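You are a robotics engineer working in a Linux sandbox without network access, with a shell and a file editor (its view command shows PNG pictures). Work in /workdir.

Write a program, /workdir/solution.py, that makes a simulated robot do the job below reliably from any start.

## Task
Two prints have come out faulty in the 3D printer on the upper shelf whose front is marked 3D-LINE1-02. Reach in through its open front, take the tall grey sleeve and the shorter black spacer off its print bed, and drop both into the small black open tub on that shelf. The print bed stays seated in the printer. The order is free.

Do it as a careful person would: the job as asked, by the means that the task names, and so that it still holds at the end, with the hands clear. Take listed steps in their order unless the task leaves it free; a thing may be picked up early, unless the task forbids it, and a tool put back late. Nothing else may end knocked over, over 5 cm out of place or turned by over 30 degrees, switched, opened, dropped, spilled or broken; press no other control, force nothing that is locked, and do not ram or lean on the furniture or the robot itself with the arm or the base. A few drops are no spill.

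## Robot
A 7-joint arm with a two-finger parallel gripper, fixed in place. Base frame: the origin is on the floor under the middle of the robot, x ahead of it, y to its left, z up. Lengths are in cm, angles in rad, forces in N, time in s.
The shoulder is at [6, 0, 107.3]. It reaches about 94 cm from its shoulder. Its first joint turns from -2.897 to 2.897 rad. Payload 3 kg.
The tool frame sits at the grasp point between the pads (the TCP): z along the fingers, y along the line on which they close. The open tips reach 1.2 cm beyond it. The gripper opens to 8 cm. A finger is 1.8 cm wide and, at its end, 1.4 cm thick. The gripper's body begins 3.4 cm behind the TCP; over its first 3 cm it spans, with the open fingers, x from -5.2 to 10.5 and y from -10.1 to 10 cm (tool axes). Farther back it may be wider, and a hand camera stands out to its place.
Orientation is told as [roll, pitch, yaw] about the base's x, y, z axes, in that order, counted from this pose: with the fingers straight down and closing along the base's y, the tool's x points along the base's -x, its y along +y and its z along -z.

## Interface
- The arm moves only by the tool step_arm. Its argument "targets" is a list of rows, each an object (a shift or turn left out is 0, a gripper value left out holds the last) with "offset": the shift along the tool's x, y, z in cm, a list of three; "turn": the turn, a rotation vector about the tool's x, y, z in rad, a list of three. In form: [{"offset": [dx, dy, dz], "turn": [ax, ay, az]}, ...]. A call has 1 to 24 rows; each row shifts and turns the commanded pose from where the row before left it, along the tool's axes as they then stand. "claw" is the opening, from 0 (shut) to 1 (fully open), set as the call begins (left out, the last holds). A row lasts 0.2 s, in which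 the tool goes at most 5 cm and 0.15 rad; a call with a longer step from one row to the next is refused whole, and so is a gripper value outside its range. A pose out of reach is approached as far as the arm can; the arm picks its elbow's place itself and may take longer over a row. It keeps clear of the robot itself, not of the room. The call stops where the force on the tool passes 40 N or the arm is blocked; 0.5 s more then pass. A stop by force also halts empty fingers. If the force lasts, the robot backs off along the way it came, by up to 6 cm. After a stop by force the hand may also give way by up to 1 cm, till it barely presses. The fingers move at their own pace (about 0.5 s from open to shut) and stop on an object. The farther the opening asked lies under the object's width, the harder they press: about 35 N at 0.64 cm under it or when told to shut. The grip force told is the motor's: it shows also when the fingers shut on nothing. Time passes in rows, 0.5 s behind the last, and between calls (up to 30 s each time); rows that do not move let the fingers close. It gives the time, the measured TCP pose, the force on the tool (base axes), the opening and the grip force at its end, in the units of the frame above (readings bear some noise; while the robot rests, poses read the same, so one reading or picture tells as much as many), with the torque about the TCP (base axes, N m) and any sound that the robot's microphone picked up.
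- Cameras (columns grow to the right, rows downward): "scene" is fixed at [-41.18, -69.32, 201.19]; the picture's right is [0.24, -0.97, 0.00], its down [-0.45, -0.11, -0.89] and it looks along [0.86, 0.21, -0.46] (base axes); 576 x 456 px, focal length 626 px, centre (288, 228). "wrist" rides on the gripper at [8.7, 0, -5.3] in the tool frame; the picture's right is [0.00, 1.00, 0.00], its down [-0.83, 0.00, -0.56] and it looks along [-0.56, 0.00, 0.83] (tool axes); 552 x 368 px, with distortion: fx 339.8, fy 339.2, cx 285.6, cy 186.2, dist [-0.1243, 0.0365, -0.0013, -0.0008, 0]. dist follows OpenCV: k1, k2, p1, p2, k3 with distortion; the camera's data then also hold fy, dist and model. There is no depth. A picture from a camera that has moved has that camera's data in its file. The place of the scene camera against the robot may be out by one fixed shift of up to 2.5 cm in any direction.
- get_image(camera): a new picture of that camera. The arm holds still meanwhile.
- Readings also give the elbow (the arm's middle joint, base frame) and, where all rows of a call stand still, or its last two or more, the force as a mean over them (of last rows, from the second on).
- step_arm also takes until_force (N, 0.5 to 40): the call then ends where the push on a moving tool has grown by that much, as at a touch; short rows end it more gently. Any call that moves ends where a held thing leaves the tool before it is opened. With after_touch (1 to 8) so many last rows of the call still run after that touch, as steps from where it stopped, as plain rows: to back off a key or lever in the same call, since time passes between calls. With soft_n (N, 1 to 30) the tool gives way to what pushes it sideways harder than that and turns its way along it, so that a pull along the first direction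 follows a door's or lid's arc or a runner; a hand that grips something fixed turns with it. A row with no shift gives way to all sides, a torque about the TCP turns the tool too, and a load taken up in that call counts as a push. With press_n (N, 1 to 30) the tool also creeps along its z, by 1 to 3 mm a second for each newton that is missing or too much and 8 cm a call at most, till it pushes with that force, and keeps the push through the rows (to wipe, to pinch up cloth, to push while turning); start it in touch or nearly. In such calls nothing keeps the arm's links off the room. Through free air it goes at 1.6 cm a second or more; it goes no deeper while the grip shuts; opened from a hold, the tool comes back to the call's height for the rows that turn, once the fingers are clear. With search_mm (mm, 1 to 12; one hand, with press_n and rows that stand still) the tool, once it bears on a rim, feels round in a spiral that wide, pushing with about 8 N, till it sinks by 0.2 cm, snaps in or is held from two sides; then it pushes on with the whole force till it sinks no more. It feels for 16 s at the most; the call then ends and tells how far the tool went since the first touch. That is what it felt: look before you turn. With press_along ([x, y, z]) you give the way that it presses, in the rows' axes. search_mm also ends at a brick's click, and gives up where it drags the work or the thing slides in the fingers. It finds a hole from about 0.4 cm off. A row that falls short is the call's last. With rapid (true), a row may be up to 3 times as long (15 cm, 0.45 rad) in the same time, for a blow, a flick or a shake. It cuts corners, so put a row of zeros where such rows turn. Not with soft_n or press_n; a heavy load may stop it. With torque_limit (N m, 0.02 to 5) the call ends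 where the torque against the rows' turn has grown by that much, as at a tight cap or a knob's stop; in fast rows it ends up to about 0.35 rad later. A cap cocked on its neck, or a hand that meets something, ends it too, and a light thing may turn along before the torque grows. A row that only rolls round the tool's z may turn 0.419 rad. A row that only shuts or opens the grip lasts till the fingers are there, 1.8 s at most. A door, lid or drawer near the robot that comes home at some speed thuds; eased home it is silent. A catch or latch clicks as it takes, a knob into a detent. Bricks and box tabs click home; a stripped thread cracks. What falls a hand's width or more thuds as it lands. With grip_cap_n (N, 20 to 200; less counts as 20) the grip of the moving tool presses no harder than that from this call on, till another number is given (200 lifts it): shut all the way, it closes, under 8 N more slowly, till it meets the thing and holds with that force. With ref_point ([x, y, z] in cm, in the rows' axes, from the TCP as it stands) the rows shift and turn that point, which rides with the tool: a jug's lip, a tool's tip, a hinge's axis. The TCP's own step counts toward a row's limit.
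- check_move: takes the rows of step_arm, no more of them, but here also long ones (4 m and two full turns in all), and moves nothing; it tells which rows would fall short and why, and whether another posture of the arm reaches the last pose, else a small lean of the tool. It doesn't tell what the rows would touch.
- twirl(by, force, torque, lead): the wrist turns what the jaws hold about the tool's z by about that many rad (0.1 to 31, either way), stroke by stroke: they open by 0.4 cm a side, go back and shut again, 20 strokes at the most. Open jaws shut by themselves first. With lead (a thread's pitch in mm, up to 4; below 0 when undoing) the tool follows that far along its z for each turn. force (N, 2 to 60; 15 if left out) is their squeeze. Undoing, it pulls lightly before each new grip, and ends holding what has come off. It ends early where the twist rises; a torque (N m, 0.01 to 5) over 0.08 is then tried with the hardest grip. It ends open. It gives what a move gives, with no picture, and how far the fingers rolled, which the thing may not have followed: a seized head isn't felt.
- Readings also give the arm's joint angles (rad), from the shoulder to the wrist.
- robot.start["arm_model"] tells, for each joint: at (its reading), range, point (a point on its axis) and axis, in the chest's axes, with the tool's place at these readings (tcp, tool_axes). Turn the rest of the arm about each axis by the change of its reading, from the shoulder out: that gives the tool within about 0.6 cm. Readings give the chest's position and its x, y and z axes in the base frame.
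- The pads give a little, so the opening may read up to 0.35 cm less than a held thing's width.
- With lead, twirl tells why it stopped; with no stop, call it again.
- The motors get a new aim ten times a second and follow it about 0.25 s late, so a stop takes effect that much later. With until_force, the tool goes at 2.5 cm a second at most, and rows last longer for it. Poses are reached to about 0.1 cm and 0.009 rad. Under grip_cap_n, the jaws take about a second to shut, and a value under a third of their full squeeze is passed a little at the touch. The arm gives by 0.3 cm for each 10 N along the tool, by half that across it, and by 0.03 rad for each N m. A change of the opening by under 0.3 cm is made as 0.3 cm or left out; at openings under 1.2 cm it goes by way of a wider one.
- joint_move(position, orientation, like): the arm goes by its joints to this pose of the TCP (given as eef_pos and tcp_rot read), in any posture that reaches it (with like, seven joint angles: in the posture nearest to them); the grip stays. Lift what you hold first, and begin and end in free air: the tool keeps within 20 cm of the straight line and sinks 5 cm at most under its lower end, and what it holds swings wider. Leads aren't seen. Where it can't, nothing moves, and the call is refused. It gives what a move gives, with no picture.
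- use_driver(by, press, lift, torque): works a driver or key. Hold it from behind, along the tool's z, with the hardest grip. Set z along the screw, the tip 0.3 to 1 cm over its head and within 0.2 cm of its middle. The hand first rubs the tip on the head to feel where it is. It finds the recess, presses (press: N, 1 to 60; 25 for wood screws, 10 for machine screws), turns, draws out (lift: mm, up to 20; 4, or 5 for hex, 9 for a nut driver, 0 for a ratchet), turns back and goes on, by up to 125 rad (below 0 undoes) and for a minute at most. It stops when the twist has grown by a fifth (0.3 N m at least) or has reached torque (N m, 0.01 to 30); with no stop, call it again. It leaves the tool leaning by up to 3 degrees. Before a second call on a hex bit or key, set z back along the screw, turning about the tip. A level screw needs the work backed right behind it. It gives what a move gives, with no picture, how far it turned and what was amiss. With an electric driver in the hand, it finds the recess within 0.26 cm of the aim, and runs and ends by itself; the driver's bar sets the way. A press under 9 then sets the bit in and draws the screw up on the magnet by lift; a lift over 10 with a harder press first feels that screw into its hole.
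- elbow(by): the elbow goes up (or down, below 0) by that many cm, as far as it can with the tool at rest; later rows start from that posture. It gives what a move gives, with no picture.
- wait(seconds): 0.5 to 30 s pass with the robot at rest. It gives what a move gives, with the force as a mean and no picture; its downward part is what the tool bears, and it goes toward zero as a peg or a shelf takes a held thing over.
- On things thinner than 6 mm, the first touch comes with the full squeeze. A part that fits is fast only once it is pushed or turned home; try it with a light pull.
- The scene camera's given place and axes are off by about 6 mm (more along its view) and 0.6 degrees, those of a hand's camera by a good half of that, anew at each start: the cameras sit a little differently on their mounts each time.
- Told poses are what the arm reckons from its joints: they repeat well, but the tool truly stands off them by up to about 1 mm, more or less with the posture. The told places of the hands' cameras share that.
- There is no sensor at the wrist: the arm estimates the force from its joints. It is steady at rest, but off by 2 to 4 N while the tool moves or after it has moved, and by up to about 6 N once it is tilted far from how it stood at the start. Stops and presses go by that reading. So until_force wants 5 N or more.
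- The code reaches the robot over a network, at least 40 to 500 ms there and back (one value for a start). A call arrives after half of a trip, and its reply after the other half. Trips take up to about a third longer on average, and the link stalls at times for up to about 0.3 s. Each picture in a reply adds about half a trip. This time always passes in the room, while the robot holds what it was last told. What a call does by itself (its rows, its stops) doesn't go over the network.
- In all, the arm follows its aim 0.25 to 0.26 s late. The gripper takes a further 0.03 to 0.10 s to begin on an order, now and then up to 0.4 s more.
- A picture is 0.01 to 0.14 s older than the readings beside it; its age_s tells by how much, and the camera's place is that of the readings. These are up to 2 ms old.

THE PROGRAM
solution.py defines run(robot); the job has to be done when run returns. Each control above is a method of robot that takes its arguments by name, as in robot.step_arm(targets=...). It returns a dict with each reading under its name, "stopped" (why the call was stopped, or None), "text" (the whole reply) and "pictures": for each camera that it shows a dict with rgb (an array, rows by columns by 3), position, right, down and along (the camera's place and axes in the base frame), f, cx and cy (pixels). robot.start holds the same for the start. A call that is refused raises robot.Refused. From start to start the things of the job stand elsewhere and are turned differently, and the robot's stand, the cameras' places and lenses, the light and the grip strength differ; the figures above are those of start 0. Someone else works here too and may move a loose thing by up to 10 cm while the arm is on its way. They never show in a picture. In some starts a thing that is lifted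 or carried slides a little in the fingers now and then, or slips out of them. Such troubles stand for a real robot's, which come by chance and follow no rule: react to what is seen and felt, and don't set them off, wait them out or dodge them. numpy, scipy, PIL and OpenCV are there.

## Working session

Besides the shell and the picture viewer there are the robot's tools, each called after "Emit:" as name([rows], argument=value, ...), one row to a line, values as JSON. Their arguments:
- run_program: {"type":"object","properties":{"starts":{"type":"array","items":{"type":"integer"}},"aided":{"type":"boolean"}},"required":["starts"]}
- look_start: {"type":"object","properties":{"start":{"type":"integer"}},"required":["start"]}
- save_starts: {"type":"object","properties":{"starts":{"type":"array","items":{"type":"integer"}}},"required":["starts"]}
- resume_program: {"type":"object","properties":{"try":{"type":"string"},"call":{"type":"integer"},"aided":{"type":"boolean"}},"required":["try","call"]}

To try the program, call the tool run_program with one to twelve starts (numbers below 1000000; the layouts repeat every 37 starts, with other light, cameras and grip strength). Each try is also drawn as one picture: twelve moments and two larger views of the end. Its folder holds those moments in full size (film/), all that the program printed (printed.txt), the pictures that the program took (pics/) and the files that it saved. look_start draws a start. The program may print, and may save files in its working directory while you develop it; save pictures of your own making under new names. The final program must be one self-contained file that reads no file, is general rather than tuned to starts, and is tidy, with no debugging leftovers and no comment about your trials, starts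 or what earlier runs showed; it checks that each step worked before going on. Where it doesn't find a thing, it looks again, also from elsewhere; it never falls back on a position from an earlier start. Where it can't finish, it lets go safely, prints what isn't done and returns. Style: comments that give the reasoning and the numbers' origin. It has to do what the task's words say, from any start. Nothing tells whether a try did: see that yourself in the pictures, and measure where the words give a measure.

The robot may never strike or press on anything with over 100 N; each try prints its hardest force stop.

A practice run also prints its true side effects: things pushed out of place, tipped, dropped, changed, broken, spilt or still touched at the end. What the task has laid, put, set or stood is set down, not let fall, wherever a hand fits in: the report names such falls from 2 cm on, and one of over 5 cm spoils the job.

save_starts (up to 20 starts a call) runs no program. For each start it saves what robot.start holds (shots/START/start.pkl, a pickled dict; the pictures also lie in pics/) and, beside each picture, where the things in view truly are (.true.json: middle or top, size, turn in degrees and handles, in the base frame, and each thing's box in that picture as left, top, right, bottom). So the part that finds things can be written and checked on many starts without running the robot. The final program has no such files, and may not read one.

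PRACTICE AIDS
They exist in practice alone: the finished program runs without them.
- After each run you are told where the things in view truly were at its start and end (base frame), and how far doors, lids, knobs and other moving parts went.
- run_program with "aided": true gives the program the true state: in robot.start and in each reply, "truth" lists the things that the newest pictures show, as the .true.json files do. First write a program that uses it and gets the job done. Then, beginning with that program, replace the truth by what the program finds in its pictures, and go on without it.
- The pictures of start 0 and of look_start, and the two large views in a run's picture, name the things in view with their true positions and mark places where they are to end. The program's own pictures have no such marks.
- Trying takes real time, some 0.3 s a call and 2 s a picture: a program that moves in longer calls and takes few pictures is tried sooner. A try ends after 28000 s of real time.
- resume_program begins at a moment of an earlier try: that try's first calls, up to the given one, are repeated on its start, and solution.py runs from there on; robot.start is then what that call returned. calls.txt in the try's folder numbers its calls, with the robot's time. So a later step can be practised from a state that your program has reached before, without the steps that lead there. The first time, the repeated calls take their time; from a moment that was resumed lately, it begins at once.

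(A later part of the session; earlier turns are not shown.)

```bash
cd /workdir && ls && wc -l src/* && cat src/00_head* src/10_arm* src/20_move*
```

```text
cal.py
core.py
data.py
dev.py
devlog.py
dry.py
exp2.py
exp3.py
feas.py
feas2.py
job0.py
kin.py
label.npy
log.pkl
logsheet.py
mk.sh
mk0.sh
mounts.pkl
p.txt
p1.txt
p2.txt
pics
plan1.py
plan_test.py
reg.pkl
runs
sheet.py
shots
solution.py
src
start0
t1.py
t10.py
t11.py
t12.py
t13.py
t14.py
t15.py
t16.py
t17.py
t2.py
t3.py
t4.py
t5.py
t6.py
t7.py
t8.py
t9.py
tab.py
view
why.py
    8 src/00_head.py
  240 src/10_arm.py
  188 src/20_move.py
  137 src/30_see.py
  119 src/32_printer.py
  184 src/34_things.py
  134 src/40_plan.py
  259 src/50_job.py
 1269 total
from collections import namedtuple

import cv2
import numpy as np
from scipy import ndimage
from scipy.optimize import least_squares
from scipy.spatial.transform import Rotation

# ---------------------------------------------------------------------------------------------
# Poses (4 x 4 matrices, cm)
# ---------------------------------------------------------------------------------------------

UP = np.array([0.0, 0.0, 1.0])
FINGERS_DOWN = np.diag([-1.0, 1.0, -1.0])  # the tool's axes where tcp_rot reads zero


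def pose(position=(0, 0, 0), axes=np.eye(3)):
    matrix = np.zeros(np.broadcast_shapes(np.shape(position)[:-1], axes.shape[:-2]) + (4, 4))
    matrix[..., :3, :3], matrix[..., :3, 3], matrix[..., 3, 3] = axes, position, 1
    return matrix


def turned(axis, degrees):
    return Rotation.from_euler(axis, degrees, degrees=True).as_matrix()


def moved(matrix, shift):
    return pose(matrix[..., :3, 3] + shift, matrix[..., :3, :3])


def place(matrix, points):
    points = np.asarray(points, float)
    shift = matrix[..., None, :3, 3] if points.ndim > 1 else matrix[..., :3, 3]
    return points @ matrix[..., :3, :3].swapaxes(-1, -2) + shift


def hand(position, yaw, pitch, roll=0.0):
    """Tool poses with the camera on top: yaw turns left, pitch dips the fingers (degrees)."""
    level = np.array([[0.0, 0.0, 1.0], [0.0, -1.0, 0.0], [1.0, 0.0, 0.0]])
    angles = np.stack(np.broadcast_arrays(yaw, pitch, roll), -1)
    return pose(position, turned("ZYX", angles) @ level)


def between(a, b, count):
    """So many poses on the straight way from a to b, b included; a and b may be arrays."""
    a, b = np.broadcast_arrays(a, b)
    share = np.arange(1, count + 1)[:, None] / count
    rest = (a[..., :3, :3].swapaxes(-1, -2) @ b[..., :3, :3]).reshape(-1, 3, 3)
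    twists = share * Rotation.from_matrix(rest).as_rotvec()[:, None]
    turns = Rotation.from_rotvec(twists.reshape(-1, 3)).as_matrix()
    a, b = a[..., None, :, :], b[..., None, :, :]
    return pose(a[..., :3, 3] + share * (b - a)[..., :3, 3],
                a[..., :3, :3] @ turns.reshape(a.shape[:-3] + (count, 3, 3)))


def apart(a, b):
    """Distance (cm) and angle (rad) between two poses."""
    return (np.linalg.norm(b[:3, 3] - a[:3, 3]),
            Rotation.from_matrix(a[:3, :3].T @ b[:3, :3]).magnitude())


def chain(stops, counts):
    """Paths along straight lines through the stops, with so many poses on each leg."""
    stops = np.broadcast_arrays(*stops)
    return np.concatenate([between(*leg) for leg in zip(stops, stops[1:], counts)], -3)


def line(stops, step=2.0):
    """One path through the stops, in steps of at most that many cm and 0.04 rad for each cm."""
    legs = [apart(a, b) for a, b in zip(stops, stops[1:])]
    return chain(stops, [int(max(way, angle / 0.04) / step) + 1 for way, angle in legs])


def evolve(merit, mean, spread, rounds=8, size=120):
    """Cross-entropy search: the parameters with the highest merit, and that merit."""
    random = np.random.default_rng(0)
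    mean, spread = np.array(mean, float), np.diag(np.square(spread, dtype=float))
    best = mean
    for _ in range(rounds):
        trials = random.multivariate_normal(mean, spread, size, method="eigh")
        trials[0], trials[1] = best, mean
        merits = merit(trials)
        elite = trials[np.argsort(-merits)[:size // 8]]
        spread = 0.5 * spread + 0.5 * (elite - mean).T @ (elite - mean) / len(elite)
        best, mean = elite[0], elite.mean(0)
    return best, merits.max()


# ---------------------------------------------------------------------------------------------
# The arm: a Franka Panda. Nothing keeps it off the room, so every move is played through first.
# ---------------------------------------------------------------------------------------------

SHOULDER = (6.0, 0.0, 107.3)
# The maker's link table (a, alpha, d), and how this robot's readings map to its joint angles.
LINKS = [(0, 0, 0), (0, -90, 0), (0, 90, 31.6), (8.25, 90, 0), (-8.25, -90, 38.4), (0, 90, 0),
         (8.8, 90, 0)]
JOINT_SIGN = np.array([1, 1, 1, -1, 1, -1, 1.0])
JOINT_ZERO = np.array([0, 0, 0, 0, 0, np.pi, np.pi / 4])
FLANGE_TO_TOOL = pose((0, 0, 20.7), turned("z", 135))
ELBOW, TOOL = 3, 7  # places in the list of frames: seven links, then the tool
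MOST_STRETCHED = 0.6  # the elbow is straight at 0.47 rad, where rows can't be followed

# Balls that cover the links: frame, centre, radius, and the gap that each is to keep. The
# elbow's place is foreseen less well than the hand's, so it keeps the widest gap.
ARM_BALLS = [(frame, *ball, gap) for frame, gap, balls in [
    (1, 3.5, [(0, 0, 7.5, 6), (0, -12, 0, 6), (0, -17, 0, 6)]),
    (2, 3.5, [(0, 0, -9, 6), (8.25, 7, 0, 5.6), (8.25, 2, 0, 5.7), (4, 3, -3, 5.7)]),
    (3, 3.5, [(0, 0, 2, 5.7), (0, 0, 7.2, 5.6), (-8.25, 8, 0, 6), (-4, 3, 3, 5.7)]),
    (4, 3.0, [(0, 0, -22, 5.8), (0, 4.5, -18, 4.5), (0, 7.5, -14, 3.7)]),
    (4, 2.0, [(0, 8.5, -10, 3.7), (0, 9, -6, 3.9), (0, 3.5, 0, 5.3), (0, 8.3, 0, 5.2)]),
    (5, 1.5, [(0, 0, 1.5, 5.3), (4.4, 1, 1, 5)]),
    (5, 0.8, [(8.8, 5.2, 0, 4.2), (8.8, 1.5, 0, 4.8), (8.8, -2.5, 0, 4.8)]),
    (TOOL, 1.0, [(0, 0, -12.8, 4.7), (2, -6, -12.4, 2.8), (-2, -6, -12.4, 2.8)]),
] for ball in balls]
# The gripper's body as the data sheet gives it (y to 10.1, x from -5.2), and the camera.
ARM_BALLS += [(TOOL, 0, y, z, radius, 0.7) for y in (-7.2, -4.8, -2.4, 0, 2.4, 4.8, 7.2)
              for z, radius in ((-5.3, 2.3), (-7.9, 3.0))]
ARM_BALLS += [(TOOL, side * x, y, z, 1.0, 0.7) for side in (-1, 1) for y in (-9.2, 9.2)
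              for x, z in ((1.0, -4.3), (1.2, -6), (1.4, -7.7), (1.5, -9.2))]
ARM_BALLS += [(TOOL, -3.2, 0, -5.4, 2.15, 0.3), (TOOL, 8.9, 0, -6, 2.4, 1.0),
              (TOOL, 5.3, 0, -7.8, 1.8, 1.0)]


def finger_balls(opening):
    """Balls (x, y, z, radius) round the fingers at this opening, in the tool's frame."""
    return [(0, side * (opening / 2 + out), z, radius) for side in (-1, 1)
            for out, z, radius in ((0.7, 0.3, 1.1), (1.0, -1.3, 1.2), (1.4, -2.7, 1.3))]


def link_frames(joints):
    """Frames of the links and the tool in the base frame, for any array of postures."""
    angles = np.asarray(joints) * JOINT_SIGN + JOINT_ZERO
    frames, frame = [], pose(SHOULDER)
    for k, (a, alpha, d) in enumerate(LINKS):
        spin = np.zeros(angles.shape[:-1] + (4, 4))
        spin[..., 0, 0] = spin[..., 1, 1] = np.cos(angles[..., k])
        spin[..., 1, 0] = np.sin(angles[..., k])
        spin[..., 0, 1] = -spin[..., 1, 0]
        spin[..., 2, 2] = spin[..., 3, 3] = 1
        spin[..., 2, 3] = d
        frame = frame @ pose((a, 0, 0), turned("x", alpha)) @ spin
        frames.append(frame)
    return np.stack(frames + [frame @ FLANGE_TO_TOOL], axis=-3)


def pose_error(frames, goal):
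    """Jacobian and the way from the tool to the goal; 30 cm weigh as much as one radian."""
    tool = frames[..., TOOL, :, :]
    axes = frames[..., :TOOL, :3, 2] * JOINT_SIGN[:, None]
    levers = tool[..., None, :3, 3] - frames[..., :TOOL, :3, 3]
    jacobian = np.concatenate([np.cross(axes, levers) / 30, axes], -1).swapaxes(-1, -2)
    twist = 0.5 * np.cross(tool[..., :3, :3], goal[..., :3, :3], axis=-2).sum(-1)
    return jacobian, np.concatenate([(goal[..., :3, 3] - tool[..., :3, 3]) / 30, twist], -1)


def replay(joints, paths):
    """Postures along each of the tool's paths, and by how much (cm) each pose is missed.

    step_arm takes the least joint motion for each row, which is what the pseudo-inverse gives.
    """
    joints = np.array(np.broadcast_to(joints, (len(paths), 7)))
    postures, misses = [], []
    frames = link_frames(joints)
    for goal in paths.swapaxes(0, 1):
        for share in (0.5, 1.0, 1.0):
            jacobian, error = pose_error(frames, goal)
            square = jacobian @ jacobian.swapaxes(1, 2) + 1e-3 * np.eye(6)
            change = (jacobian.swapaxes(1, 2) @ np.linalg.solve(square, error[..., None]))[..., 0]
            joints = joints + np.clip(share * change, -0.3, 0.3)
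            frames = link_frames(joints)
        postures.append(joints)
        misses.append(30 * np.linalg.norm(pose_error(frames, goal)[1], axis=-1))
    return np.stack(postures, 1), np.stack(misses, 1)


def swing_elbow(joints, rise):
    """Postures while the elbow rises by that many cm (or sinks) and the tool rests."""
    postures, first = [joints], link_frames(joints)
    for _ in range(30):
        frames = link_frames(joints)
        jacobian, error = pose_error(frames, first[TOOL])
        idle = np.linalg.svd(jacobian)[2][-1]  # the joint motion that doesn't move the tool
        slope = (link_frames(joints + 0.01 * idle) - frames)[ELBOW, 2, 3] / 0.01
        rest = rise - (frames - first)[ELBOW, 2, 3]
        if abs(slope) < 1 or abs(rest) < 0.1:
            break
        joints = joints + idle * np.clip(rest / slope, -0.1, 0.1) + np.linalg.pinv(jacobian) @ error
        postures.append(joints)
    return np.array(postures)


def box(u, v, z):
    """An upright box as (pose, half sizes), from its three ranges."""
    ranges = np.array([u, v, z], float)
    return pose(ranges.mean(1)), np.ptp(ranges, axis=1) / 2


def plank(v, a, b, depth):
    """A box whose front edge runs from a to b, both (u, z), and which reaches depth behind it."""
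    (u0, z0), (u1, z1) = a, b
    axes = turned("y", np.degrees(np.arctan2(u1 - u0, z1 - z0)))
    centre = np.array([(u0 + u1) / 2, np.mean(v), (z0 + z1) / 2]) + axes[:, 0] * depth / 2
    return pose(centre, axes), np.array([depth, np.ptp(v), np.hypot(u1 - u0, z1 - z0)]) / 2


def gaps(points, boxes):
    """Distance from each point to the nearest of the boxes; below zero inside of one."""
    nearest = np.full(points.shape[:-1], np.inf)
    for frame, half in boxes:
        out = np.abs((points - frame[:3, 3]) @ frame[:3, :3]) - half
        x, y, z = np.moveaxis(out, -1, 0)
        outside = np.sqrt(np.maximum(x, 0) ** 2 + np.maximum(y, 0) ** 2 + np.maximum(z, 0) ** 2)
        nearest = np.minimum(nearest, outside + np.minimum(np.maximum(np.maximum(x, y), z), 0))
    return nearest


# The robot's own mast with its head, in the base frame.
MAST = [box((-20.5, -14.5), (14.5, 20.5), (70, 165)), box((-24, -7), (10.5, 25), (154, 167))]

# ---------------------------------------------------------------------------------------------
# The furniture in the printer's frame: the origin is on the floor under the middle of the bed,
# u points into the printer, v to the left, z up. Sizes are measured with the hand camera.
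# ---------------------------------------------------------------------------------------------

SHELF_Z, DECK_Z, BED_Z, ROOF_Z = 138.9, 144.8, 148.5, 175.5
FRONT_U, SIDE_V = -16.5, 29.2

FURNITURE = [
    box((-27, 40), (-49.3, 250), (130.5, SHELF_Z)),          # shelf with its front beam
    box((-27, 40), (-49.3, 250), (0, 92)),                   # what stands on the shelf below
    box((-26.5, -21.3), (-49.3, -42.5), (0, 250)),           # the rack's upright
    box((-33, -26), (-50, -46), (125, 135)),                 # hook on it
    box((-22, 40), (-47, -44), (138, 143.5)),                # level brace
    plank((-47.2, -44.2), (-22.2, 141), (12.4, 190), 2.6),   # slanted brace
    box((-300, 40), (-90, -50), (0, 250)),                   # lamp, wall and the next rack
    box((-97, -74), (41, 62), (0, 100)),                     # post in the aisle
    box((-19, 30), (42, 70), (SHELF_Z, 175)),                # dry box
    box((-21, -18), (35, 38), (SHELF_Z, 143)),               # spare part on the shelf
    box((FRONT_U, 16.5), (-SIDE_V, SIDE_V), (SHELF_Z, DECK_Z)),
    box((-17.4, -16), (22.5, 25), (140, 143.5)),             # power switch
    box((-8, 8), (-17.5, 17.5), (DECK_Z, BED_Z)),
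    box((-9.8, 9), (-13, 13), (DECK_Z, 148)),                # the bed's carrier
    box((-1.2, 1.2), (-19, 19), (DECK_Z, 148.4)),
    box((8.5, 16.5), (-SIDE_V, SIDE_V), (DECK_Z, ROOF_Z)),   # back wall with the bed's lift
    box((FRONT_U, 16.5), (-SIDE_V, SIDE_V), (168.3, ROOF_Z)),
    box((-5, 8), (15, 27), (163.5, 168)),                    # parked print head
] + [plank(v, *edge) for v in ((-SIDE_V, -27.9), (27.9, SIDE_V))  # side walls: slant and foot
     for edge in (((-3, 149.7), (2, 168.5), 12), ((-11, DECK_Z), (-3, 149.7), 5))]


class Trouble(Exception):
    """A step did not work out; the text tells what was seen or felt."""


def shortfall(slack, room):
    return np.square(np.maximum(room - slack, 0)).sum(-1)


class Arm:
    """Moves the robot, with all poses given in the printer's frame."""

    def __init__(self, robot):
        self.robot = robot
        self.reading = robot.start
        self.limits = np.array(robot.start["arm_model"]["range"], float)
        self.limits[ELBOW, 0] = MOST_STRETCHED
        self.printer = np.eye(4)  # the printer's frame in the base frame
        self.opening = 8.0        # of the jaws, cm
        self.load = []            # balls (x, y, z, radius) round what the jaws hold
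        self.things = []          # boxes round the loose things

    @property
    def joints(self):
        return np.array(self.reading["joint angles"], float)

    @property
    def tool_in_base(self):
        axes = Rotation.from_euler("xyz", self.reading["tcp_rot"]).as_matrix() @ FINGERS_DOWN
        return pose(self.reading["eef_pos"], axes)

    @property
    def tool(self):
        return np.linalg.inv(self.printer) @ self.tool_in_base

    def bearing(self, point):
        """Direction from the shoulder to a point, in degrees."""
        u, v = np.subtract(point[:2], place(np.linalg.inv(self.printer), SHOULDER)[:2])
        return np.degrees(np.arctan2(v, u))

    def balls(self):
        return np.array(ARM_BALLS + [(TOOL, *ball, 0.1) for ball in finger_balls(self.opening) + self.load])

    def slack(self, postures):
        """Room to spare (cm) in these postures; a joint near its stop counts as lack of room."""
        balls, frames = self.balls(), link_frames(postures)
        centres = np.concatenate([place(frames[..., k, :, :], balls[balls[:, 0] == k, 1:4])
                                  for k in range(TOOL + 1)], -2)
        found = np.minimum(gaps(centres, MAST), gaps(place(np.linalg.inv(self.printer), centres),
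                                                     FURNITURE + self.things))
        to_stop = np.minimum(postures - self.limits[:, 0], self.limits[:, 1] - postures).min(-1)
        return np.minimum((found - balls[:, 4] - balls[:, 5]).min(-1), 25 * (to_stop - 0.04))

    def foresee(self, paths, joints=None):
        """Room to spare at each pose of each path, and the postures along them."""
        postures, misses = replay(self.joints if joints is None else joints, self.printer @ paths)
        return np.minimum(self.slack(postures), 8 - 30 * misses), postures

    def command(self, **order):
        self.reading = self.robot.step_arm(**order)

    def follow(self, stops, step=2.0, guard=None):
        """Go straight through the stops. With a guard (N), go slowly and halt at such a push."""
        path = line([self.tool, *stops], step) if len(stops) else []
        for first in range(0, len(path), 24):
            poses = np.concatenate([self.tool[None], path[first:first + 24]])
            rows = [{"offset": change[:3, 3].tolist(),
                     "turn": Rotation.from_matrix(change[:3, :3]).as_rotvec().tolist()}
                    for change in np.linalg.inv(poses[:-1]) @ poses[1:]]
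            self.command(targets=rows, **({"until_force": guard} if guard else {}))
            way, angle = apart(self.tool, poses[-1])
            if self.reading["stopped"] or way > 0.8 or angle > 0.05:
                raise Trouble(f"the move ended early ({self.reading['stopped'] or 'fell short'})")

    def set_jaws(self, opening):
        """Open or shut the jaws; the still rows outlast their half second and the order's delay."""
        self.command(targets=[{}] * 4, claw=opening / 8)
        self.opening = max(opening, self.reading["grip_width"])

    def choose(self, stops, value, wishes, spread, room):
        """The best of a family of moves, as its stops and their least room to spare.

        stops(trials) gives the poses that the moves pass, value(trials) what they are worth
        apart from their room. How the first stop is reached is left to route().
        """
        def slack(trials):
            poses = stops(trials)
            counts = [5] + [3] * (len(poses) - 1)
            return self.foresee(chain([self.tool, *poses], counts))[0][:, 4:]

        def merit(trials):
            spare = slack(trials)
            return value(trials) - shortfall(spare, room) - 30 * shortfall(spare, 0)

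        best = max((evolve(merit, wish, spread, size=96) for wish in wishes),
                   key=lambda result: result[1])[0][None]
        return [stop[0] for stop in stops(best)], slack(best).min()

    def route(self, stops, joints, room):
        """Two more stops that lead to the first of the given ones, and the least room on the way.

        They lie on the straight line if that leaves the room (cm) to spare, else they are shifted
        and turned till it does. Near its ends a way can't have more room than the ends have.
        """
        start, goal = self.tool, stops[0]
        thirds = between(start, goal, 3)[:2]
        way, angle = apart(start, goal)
        counts = [int(np.clip(max(way / 4.5, angle / 0.25), 1, 9)) + 1] * 3 + [3] * (len(stops) - 1)

        def vias(changes):
            changes = changes.reshape(-1, 2, 6).swapaxes(0, 1)
            return [pose(third[:3, 3] + change[:, :3],
                         Rotation.from_rotvec(change[:, 3:] / 25).as_matrix() @ third[:3, :3])
                    for third, change in zip(thirds, changes)]

        def slack(changes):
            return self.foresee(chain([start, *vias(changes), *stops], counts), joints)[0]

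        def merit(changes):
            spare = slack(changes)
            return (-shortfall(spare, wanted) - 10 * shortfall(spare, np.minimum(wanted, 0))
                    - 0.004 * np.square(changes).sum(1))

        best, steps = np.zeros((1, 12)), 3 * counts[0]
        straight, share = slack(best)[0], np.arange(1, steps + 1) / steps
        wanted = np.clip(straight, 0, room)
        wanted[:steps] = np.minimum(room, np.minimum(
            self.slack(joints) + 0.25 * way * share, wanted[steps - 1] + 0.25 * way * (1 - share)))
        if (wanted - straight).max() > 0.2:
            best = evolve(merit, best[0], np.full(12, 2.5))[0][None]
        return [via[0] for via in vias(best)], (slack(best) - np.minimum(wanted, 0)).min()

    def go(self, stops, room=1.5, step=2.0):
        """Go to the first stop, in a posture from which the others can follow.

        If no way is clear from the present posture, the elbow is raised or lowered first.
        """
        for rise in (0, 3, -3, 7, -7):
            swing = swing_elbow(self.joints, rise)
            if rise and self.slack(swing).min() < min(self.slack(self.joints), 0.5) - 0.2:
                continue
            vias, least = self.route(stops, swing[-1], room)
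            if least > -0.3 and rise:
                self.reading = self.robot.elbow(by=rise)
                vias, least = self.route(stops, self.joints, room)
            if least > -0.3:
                return self.follow(vias + stops[:1], step)
        raise Trouble("there is no clear way for the arm")

    def unfold(self):
        """Go from any posture to a pose that overlooks the printer, with the camera on top.

        The hand has to roll by half a turn, so the way is drawn in joint space: a straight line
        with three sine waves laid over each joint. The printer's place is known only to about
        4 cm so far, so that much room is sought. The way also decides where the elbow stays,
        so a round trip to the bed and the tub counts toward its merit.
        """
        start, to_printer = self.joints, np.linalg.inv(self.printer)
        share = np.arange(1, 25)[:, None] / 24
        waves = np.sin(np.pi * share * [1, 2, 3]) / [1, 2, 3]
        trip = [hand((-21, 4, 154), self.bearing((0, 4)) / 2, 25),
                hand((-8, 8, 153), self.bearing((0, 8)) / 2, 28),
                hand((-15, -20, 153), -40, 28), hand((-13, -35, 151), -55, 28)]

        def paths(trials):
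            u, yaw, pitch = np.clip(trials[:, :3], (-34, -35, 8), (-25, 35, 25)).T
            goals = hand(np.c_[u, (u + 10) * np.tan(np.radians(yaw)), 153 + 0.3 * pitch], yaw, pitch)
            # Elbow up, facing the goal, and the last joint half a turn round, as its range allows.
            ahead = place(self.printer @ goals, (0, 0, -12)) - SHOULDER
            ends = np.tile([0, -0.8, 0, 2.0, 0, 1.2, -3.0], (len(trials), 1))
            ends[:, 0] = np.arctan2(ahead[:, 1], ahead[:, 0])
            ends = replay(ends, between(link_frames(ends)[:, TOOL], self.printer @ goals, 10))[0]
            postures = start + share * (ends[:, -1:] - start) + waves @ trials[:, 3:].reshape(-1, 3, 7)
            return to_printer @ link_frames(postures)[:, :, TOOL]

        def merit(trials):
            way = paths(trials)
            slack, postures = self.foresee(np.hstack([way, chain([way[:, -1]] + trip, [2, 2, 4, 2])]))
            return -(shortfall(slack[:, :24], 4.5) + 10 * shortfall(slack, 1.0)
                     + 20 * np.square(np.diff(postures[:, :24], axis=1)).sum((1, 2)))

        best = evolve(merit, np.r_[-29, self.bearing((0, 0)) / 2, 15, np.zeros(21)],
                      np.r_[3, 12, 5, np.full(21, 0.35)], rounds=16, size=160)[0]
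        way = paths(best[None])[0]
        if self.foresee(way[None])[0][0, 3:].min() < -1:
            raise Trouble("there is no clear way to the printer's front")
        self.follow(way, step=3.0)
```

```bash
cd /workdir && cat src/30_see* src/32_printer*
```

```text
# ---------------------------------------------------------------------------------------------
# Seeing: the known outlines of a thing are laid over a picture and moved till they meet its edges
# ---------------------------------------------------------------------------------------------

def strokes(corners, spacing=1.0, closed=False):
    """Edge samples along a polygon. A sample is a pair of points close together on the edge."""
    corners = np.array(list(corners) + list(corners[:1] if closed else []), float)
    samples = []
    for a, b in zip(corners, corners[1:]):
        length = np.linalg.norm(b - a)
        count = max(int(length / spacing), 1)
        points = a + (np.arange(count)[:, None] + 0.5) / count * (b - a)
        samples.append(np.stack([points, points + 0.01 * (b - a) / length], 1))
    return np.concatenate(samples)


def ring(radius, z, count=16):
    angles = 2 * np.pi * np.arange(count)[:, None] / count + (0, 0.01)
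    return np.stack([radius * np.cos(angles), radius * np.sin(angles), z + 0 * angles], -1)


def oblong(u, v, z, chamfer=0.0, spacing=1.0):
    """Edge samples of a level rectangle's sides, short of the corners by the chamfer."""
    sides = [[(end, v[0] + chamfer, z), (end, v[1] - chamfer, z)] for end in u]
    sides += [[(u[0] + chamfer, end, z), (u[1] - chamfer, end, z)] for end in v]
    return np.concatenate([strokes(side, spacing) for side in sides])


def laid(frames, samples):
    """Edge samples as they lie in each of the frames."""
    points = place(frames, samples.reshape(-1, 3))
    return points.reshape(points.shape[:-2] + samples.shape)


def flat_pose(x, y, z, yaw):
    x, y, z, yaw = np.broadcast_arrays(x, y, z, yaw)
    return pose(np.stack([x, y, z], -1), Rotation.from_rotvec(np.radians(yaw)[..., None] * UP).as_matrix())


class Picture:
    """A picture with its camera's data and its edges. Pixels are complex: column + i * row."""

    def __init__(self, data):
        self.camera = pose(data["position"], np.array([data["right"], data["down"], data["along"]]).T)
        self.lens = (data["f"], data.get("fy", data["f"]), data["cx"], data["cy"])
        self.distortion = data.get("dist", (0, 0, 0, 0, 0))
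        self.rgb = np.asarray(data["rgb"], np.float32)
        self.grey = self.rgb.mean(2)
        self.free = np.ones(self.rgb.shape[:2], np.float32)
        # The root lifts the dark tub; blue less red tells the grey sleeve from the beige bed.
        root = np.sqrt(cv2.GaussianBlur(self.rgb, (0, 0), 1.2) + 4)
        planes = np.stack([root.mean(2), root[..., 2] - root[..., 0]])
        down, right = np.gradient(planes, axis=(1, 2))
        # Squaring the gradient doubles its angle, so that both signs of contrast count alike.
        squares = np.square(right + 1j * down).sum(0)
        self.edges = (squares / np.median(np.abs(squares))).astype(np.complex64)
        self.fields = {}

    def project(self, points):
        x, y, z = np.moveaxis((points - self.camera[:3, 3]) @ self.camera[:3, :3], -1, 0)
        x, y = x / np.maximum(z, 0.01), y / np.maximum(z, 0.01)
        k1, k2, p1, p2, k3 = self.distortion
        fx, fy, cx, cy = self.lens
        r2 = x * x + y * y
        radial = 1 + r2 * (k1 + r2 * (k2 + r2 * k3))
        return (cx + fx * (x * radial + 2 * p1 * x * y + p2 * (r2 + 2 * x * x))
                + 1j * (cy + fy * (y * radial + 2 * p2 * x * y + p1 * (r2 + 2 * y * y))))

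    def hide(self, centre, radius):
        """Leave out what a ball covers in the picture."""
        middle, edge = self.project(np.array([centre, centre - radius * self.camera[:3, 1]]))
        cv2.circle(self.free, (int(middle.real), int(middle.imag)), int(abs(edge - middle)) + 4, 0, -1)
        self.fields = {}

    def trace(self, samples):
        """Pixels of edge samples and the unit normals of the edge there."""
        pixels = self.project(samples)
        tangents = pixels[..., 1] - pixels[..., 0]
        return pixels[..., 0], 1j * np.exp(1j * np.angle(tangents))

    def read(self, image, pixels):
        """Values of an image at the pixels, zero outside of it."""
        rows, columns = np.rint(pixels.imag), np.rint(pixels.real)
        inside = (rows >= 0) & (rows < image.shape[0]) & (columns >= 0) & (columns < image.shape[1])
        return inside * image[np.where(inside, rows, 0).astype(int), np.where(inside, columns, 0).astype(int)]

    def sample(self, image, pixels):
        """The same between the pixels' middles."""
        return ndimage.map_coordinates(image, [pixels.imag, pixels.real], order=1)

    def support(self, samples, blur):
        """For each sample, from -1 to 1: is there an edge of its direction within blur pixels?"""
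        if blur not in self.fields:
            field = self.free * self.edges / (np.abs(self.edges) + 8)
            self.fields[blur] = ndimage.gaussian_filter(field, blur) - ndimage.gaussian_filter(field, 3 * blur + 3)
        pixels, normals = self.trace(samples)
        return (self.read(self.fields[blur], pixels) * np.conj(normals) ** 2).real

    def meet(self, samples, reach):
        """The edge that each sample meets within reach (pixels): pixel, normal and strength."""
        pixels, normals = self.trace(samples)
        offsets = np.arange(-reach - 3, reach + 3.1, 0.25)
        across = pixels[:, None] + offsets * normals[:, None]
        edges = self.sample(self.edges, across)
        # Smoothing by 1.5 pixels merges the two sides of a thin line into its middle.
        strength = ndimage.gaussian_filter1d((edges * np.conj(normals[:, None]) ** 2).real, 6)
        peaks = (strength == ndimage.maximum_filter1d(strength, 5)) & (np.abs(offsets) <= reach)
        strength = np.maximum(strength, 0) * peaks
        best = np.argmax(np.log1p(strength) * np.exp(-0.5 * (offsets / reach) ** 2), 1)
        rows = np.arange(len(pixels))
        return across[rows, best], normals, strength[rows, best] * self.read(self.free, pixels)


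def fit(pictures, outline, guess, spread, reaches):
    """Parameters that lay outline(parameters, picture) on the edges of all the pictures.

    The spread tells how far each may be from its guess. Also gives the share of the
    outline that ends up on an edge.
    """
    guess = found = np.array(guess, float)
    for reach in reaches:
        matches = [picture.meet(outline(found, picture), reach) for picture in pictures]
        # Grain alone gives edges of strength 1 or so; clear ones weigh fully.
        weights = np.concatenate([np.clip((strength - 1) / 6, 0, 1) for _, _, strength in matches])

        def misses(parameters):
            return np.concatenate([
                ((picture.project(outline(parameters, picture)[:, 0]) - pixels) / normals).real
                for picture, (pixels, normals, _) in zip(pictures, matches)])

        for _ in range(3):
            trust = np.sqrt(weights / (1 + (4 * misses(found) / reach) ** 2))
            found = least_squares(lambda x: np.r_[trust * misses(x) / 2, (x - guess) / spread],
                                  found, method="lm", x_scale=spread).x
    return found, (weights * (np.abs(misses(found)) < 2)).mean()


def mirrored(corners):
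    return np.concatenate([strokes(np.multiply(corners, (1, side, 1))) for side in (-1, 1)])


# The printer's outlines: the bed, the display's lit field, the base's front and the side walls.
BODY_EDGES = np.concatenate([
    oblong((-8, 8), (-17.45, 17.45), BED_Z, chamfer=1.5),
    oblong((-15.35, -11.05), (-5.05, 5.05), 144.85, chamfer=0.2, spacing=0.5),
    mirrored([(FRONT_U, 0, 139.45), (FRONT_U, 27.7, 139.45)]),
    mirrored([(FRONT_U, 0, 144.65), (FRONT_U, 27.7, 144.65)]),
    mirrored([(-15, SIDE_V, 144.7), (-11, SIDE_V, 144.6), (-2.8, SIDE_V, 149.5), (2.3, SIDE_V, 168.5)])])
# The grid printed on the bed has 7 by 3 fields.
GRID_EDGES = np.concatenate(
    [strokes([(-4.6, v, BED_Z), (6.4, v, BED_Z)]) for v in np.linspace(-13.9, 13.9, 8)]
    + [strokes([(u, -13.9, BED_Z), (u, 13.9, BED_Z)]) for u in np.linspace(-4.6, 6.4, 4)])
# The roof with the round badge on its front.
ROOF_EDGES = np.concatenate([
    oblong((FRONT_U, 16.5), (-SIDE_V, SIDE_V), ROOF_Z, chamfer=1.5),
    mirrored([(FRONT_U, 0, 168.5), (FRONT_U, 27.7, 168.5), (FRONT_U, 27.7, ROOF_Z)]),
    mirrored([(-15, SIDE_V, 168.5), (2, SIDE_V, 168.5)]),
    laid(pose((FRONT_U, 0, 172), turned("y", 90)), ring(2.0, 0))])


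# The marking 3D-LINE1-02 on the base's front: where each sign begins (v), and its strokes in mm.
SIGNS = [
    (14.07, [(0, 25), (5, 30), (14, 30), (19, 26), (17, 18), (9, 16), (18, 13), (20, 7), (16, 0), (6, 0), (0, 6)]),
    (11.0, [(0, 0), (0, 30), (13, 30), (22, 26), (25, 16), (22, 5), (13, 0), (0, 0)]),
    (7.8, [(0, 11), (11, 11)]),
    (5.8, [(0, 31), (0, 0), (19, 0)]),
    (3.0, [(0, 31), (0, -1)]),
    (1.67, [(0, -1), (0, 31), (23, 0), (23, 31)]),
    (-1.9, [(23, 30), (0, 30), (0, 0), (24, 0)]), (-1.9, [(0, 16), (22, 16)]),
    (-5.03, [(1, 25), (11, 30), (11, 0)]), (-5.03, [(0, 0), (20, 0)]),
    (-7.6, [(0, 11), (11, 11)]),
    (-9.4, [(10, 31), (2, 27), (0, 15), (2, 3), (10, -1), (17, 3), (19, 15), (17, 27), (10, 31)]),
    (-12.17, [(0, 25), (4, 30), (13, 31), (18, 25), (16, 18), (4, 8), (0, 0), (20, 0)])]
MARKING = [strokes([(FRONT_U, v - x / 10, 140.43 + y / 10) for x, y in corners], 0.4) for v, corners in SIGNS]


def grid(*axes):
    return np.stack(np.meshgrid(*axes, indexing="ij"), -1).reshape(-1, len(axes))


def best_of(trials, score, count=1, apart=0):
    """The trials with the highest scores, each differing from the others by more than apart."""
    scores = np.concatenate([score(trials[k:k + 2000]) for k in range(0, len(trials), 2000)])
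    best = []
    for _ in range(count):
        best.append(trials[np.argmax(scores)])
        scores[(np.abs(trials - best[-1]) <= apart).all(1)] = -np.inf
    return best


def read_marking(picture, printer):
    """Shares of the marking's strokes that are darker than both sides: of all, and of the last 2."""
    samples = np.concatenate(MARKING)
    aside = 55 * np.cross(samples[:, 1] - samples[:, 0], (1, 0, 0))  # 0.55 cm, clear of the ink
    shifts = grid([0], *2 * [np.arange(-0.9, 1, 0.15)])[:, None]
    left, middle, right = (picture.sample(picture.grey, picture.project(place(printer, points + shifts)))
                           for points in (samples[:, 0] + aside, samples[:, 0], samples[:, 0] - aside))
    inked = (middle > 0) & (middle < 0.9 * np.minimum(left, right))
    inked = inked[inked.sum(1).argmax()]
    return inked.mean(), inked[-len(MARKING[-1]):].mean()


def find_printer(picture):
    """The printer's frame as the scene camera sees it, and its lead over the next best place."""
    edges = np.concatenate([BODY_EDGES, ROOF_EDGES])
    # Anywhere within the arm's reach, with its open front toward the robot. The height is free
    # because the camera's given place may be out by 3 cm.
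    trials = grid(np.arange(-20, 111, 2.5), np.arange(-100, 101, 2.5), [-1.5, 1.5], np.arange(-36, 37, 4.0))
    offsets = trials[:, :2] - SHOULDER[:2]
    trials[:, 3] += np.degrees(np.arctan2(offsets[:, 1], offsets[:, 0]))
    trials = trials[np.abs(np.linalg.norm(offsets, axis=1) - 65) < 30]

    def score(trials, blur=6):
        return picture.support(laid(flat_pose(*trials.T), edges[::4]), blur).mean(1)

    guesses = [evolve(lambda trials: score(trials, 3), guess, (2, 2, 1.5, 2), rounds=6)
               for guess in best_of(trials, score, 30, (5, 5, 5, 8))]
    results = []
    for guess, _ in sorted(guesses, key=lambda guess: -guess[1])[:12]:
        found, share = fit([picture], lambda x, _: laid(flat_pose(*x), edges), guess, (3, 3, 3, 3), (6, 3))
        results.append((found, share + read_marking(picture, flat_pose(*found))[0]))
    best, match = max(results, key=lambda result: result[1])
    rival = max([0.5] + [match for found, match in results if np.linalg.norm(found - best) > 10])
    return flat_pose(*best[:2], 0, best[3]), match - rival


def nudge(parameters):
    """A small change of pose from three shifts (cm) and three turns (degrees)."""
    return pose(parameters[:3], Rotation.from_rotvec(np.radians(parameters[3:])).as_matrix())


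def register(pictures, search):
    """Where the hand camera's pictures show the printer, and how the camera sits on its mount.

    Both are given as changes to what the pictures' camera poses assume. The printer is sought
    that many cm around. Also gives the share of the outline in view that fits.
    """
    edges = np.concatenate([BODY_EDGES, GRID_EDGES])

    def score(trials, blur):
        return sum(picture.support(laid(flat_pose(*trials.T), edges[::3]), blur).mean(1) for picture in pictures)

    def outline(x, picture):
        mount = picture.camera @ np.linalg.inv(nudge(x[3:])) @ np.linalg.inv(picture.camera)
        return laid(mount @ flat_pose(x[0], x[1], 0, x[2]), edges)

    steps = np.arange(-search, search + 0.1, 0.5)
    guesses = best_of(grid(steps, steps, [0], steps[::2]), lambda trials: score(trials, 4), 3, 1.5)
    # The mount is out by about 0.35 cm and 0.35 degrees.
    spread = np.r_[2, 2, 2, np.full(6, 0.35)]
    found, share = max((fit(pictures, outline, np.r_[u, v, yaw, np.zeros(6)], spread, (10, 5, 2.5))
                        for u, v, _, yaw in guesses), key=lambda result: result[1])
    in_view = np.mean([picture.read(picture.free, picture.project(edges[:, 0])) for picture in pictures])
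    return flat_pose(*found[:2], 0, found[2]), nudge(found[3:]), share / max(in_view, 0.1)
```

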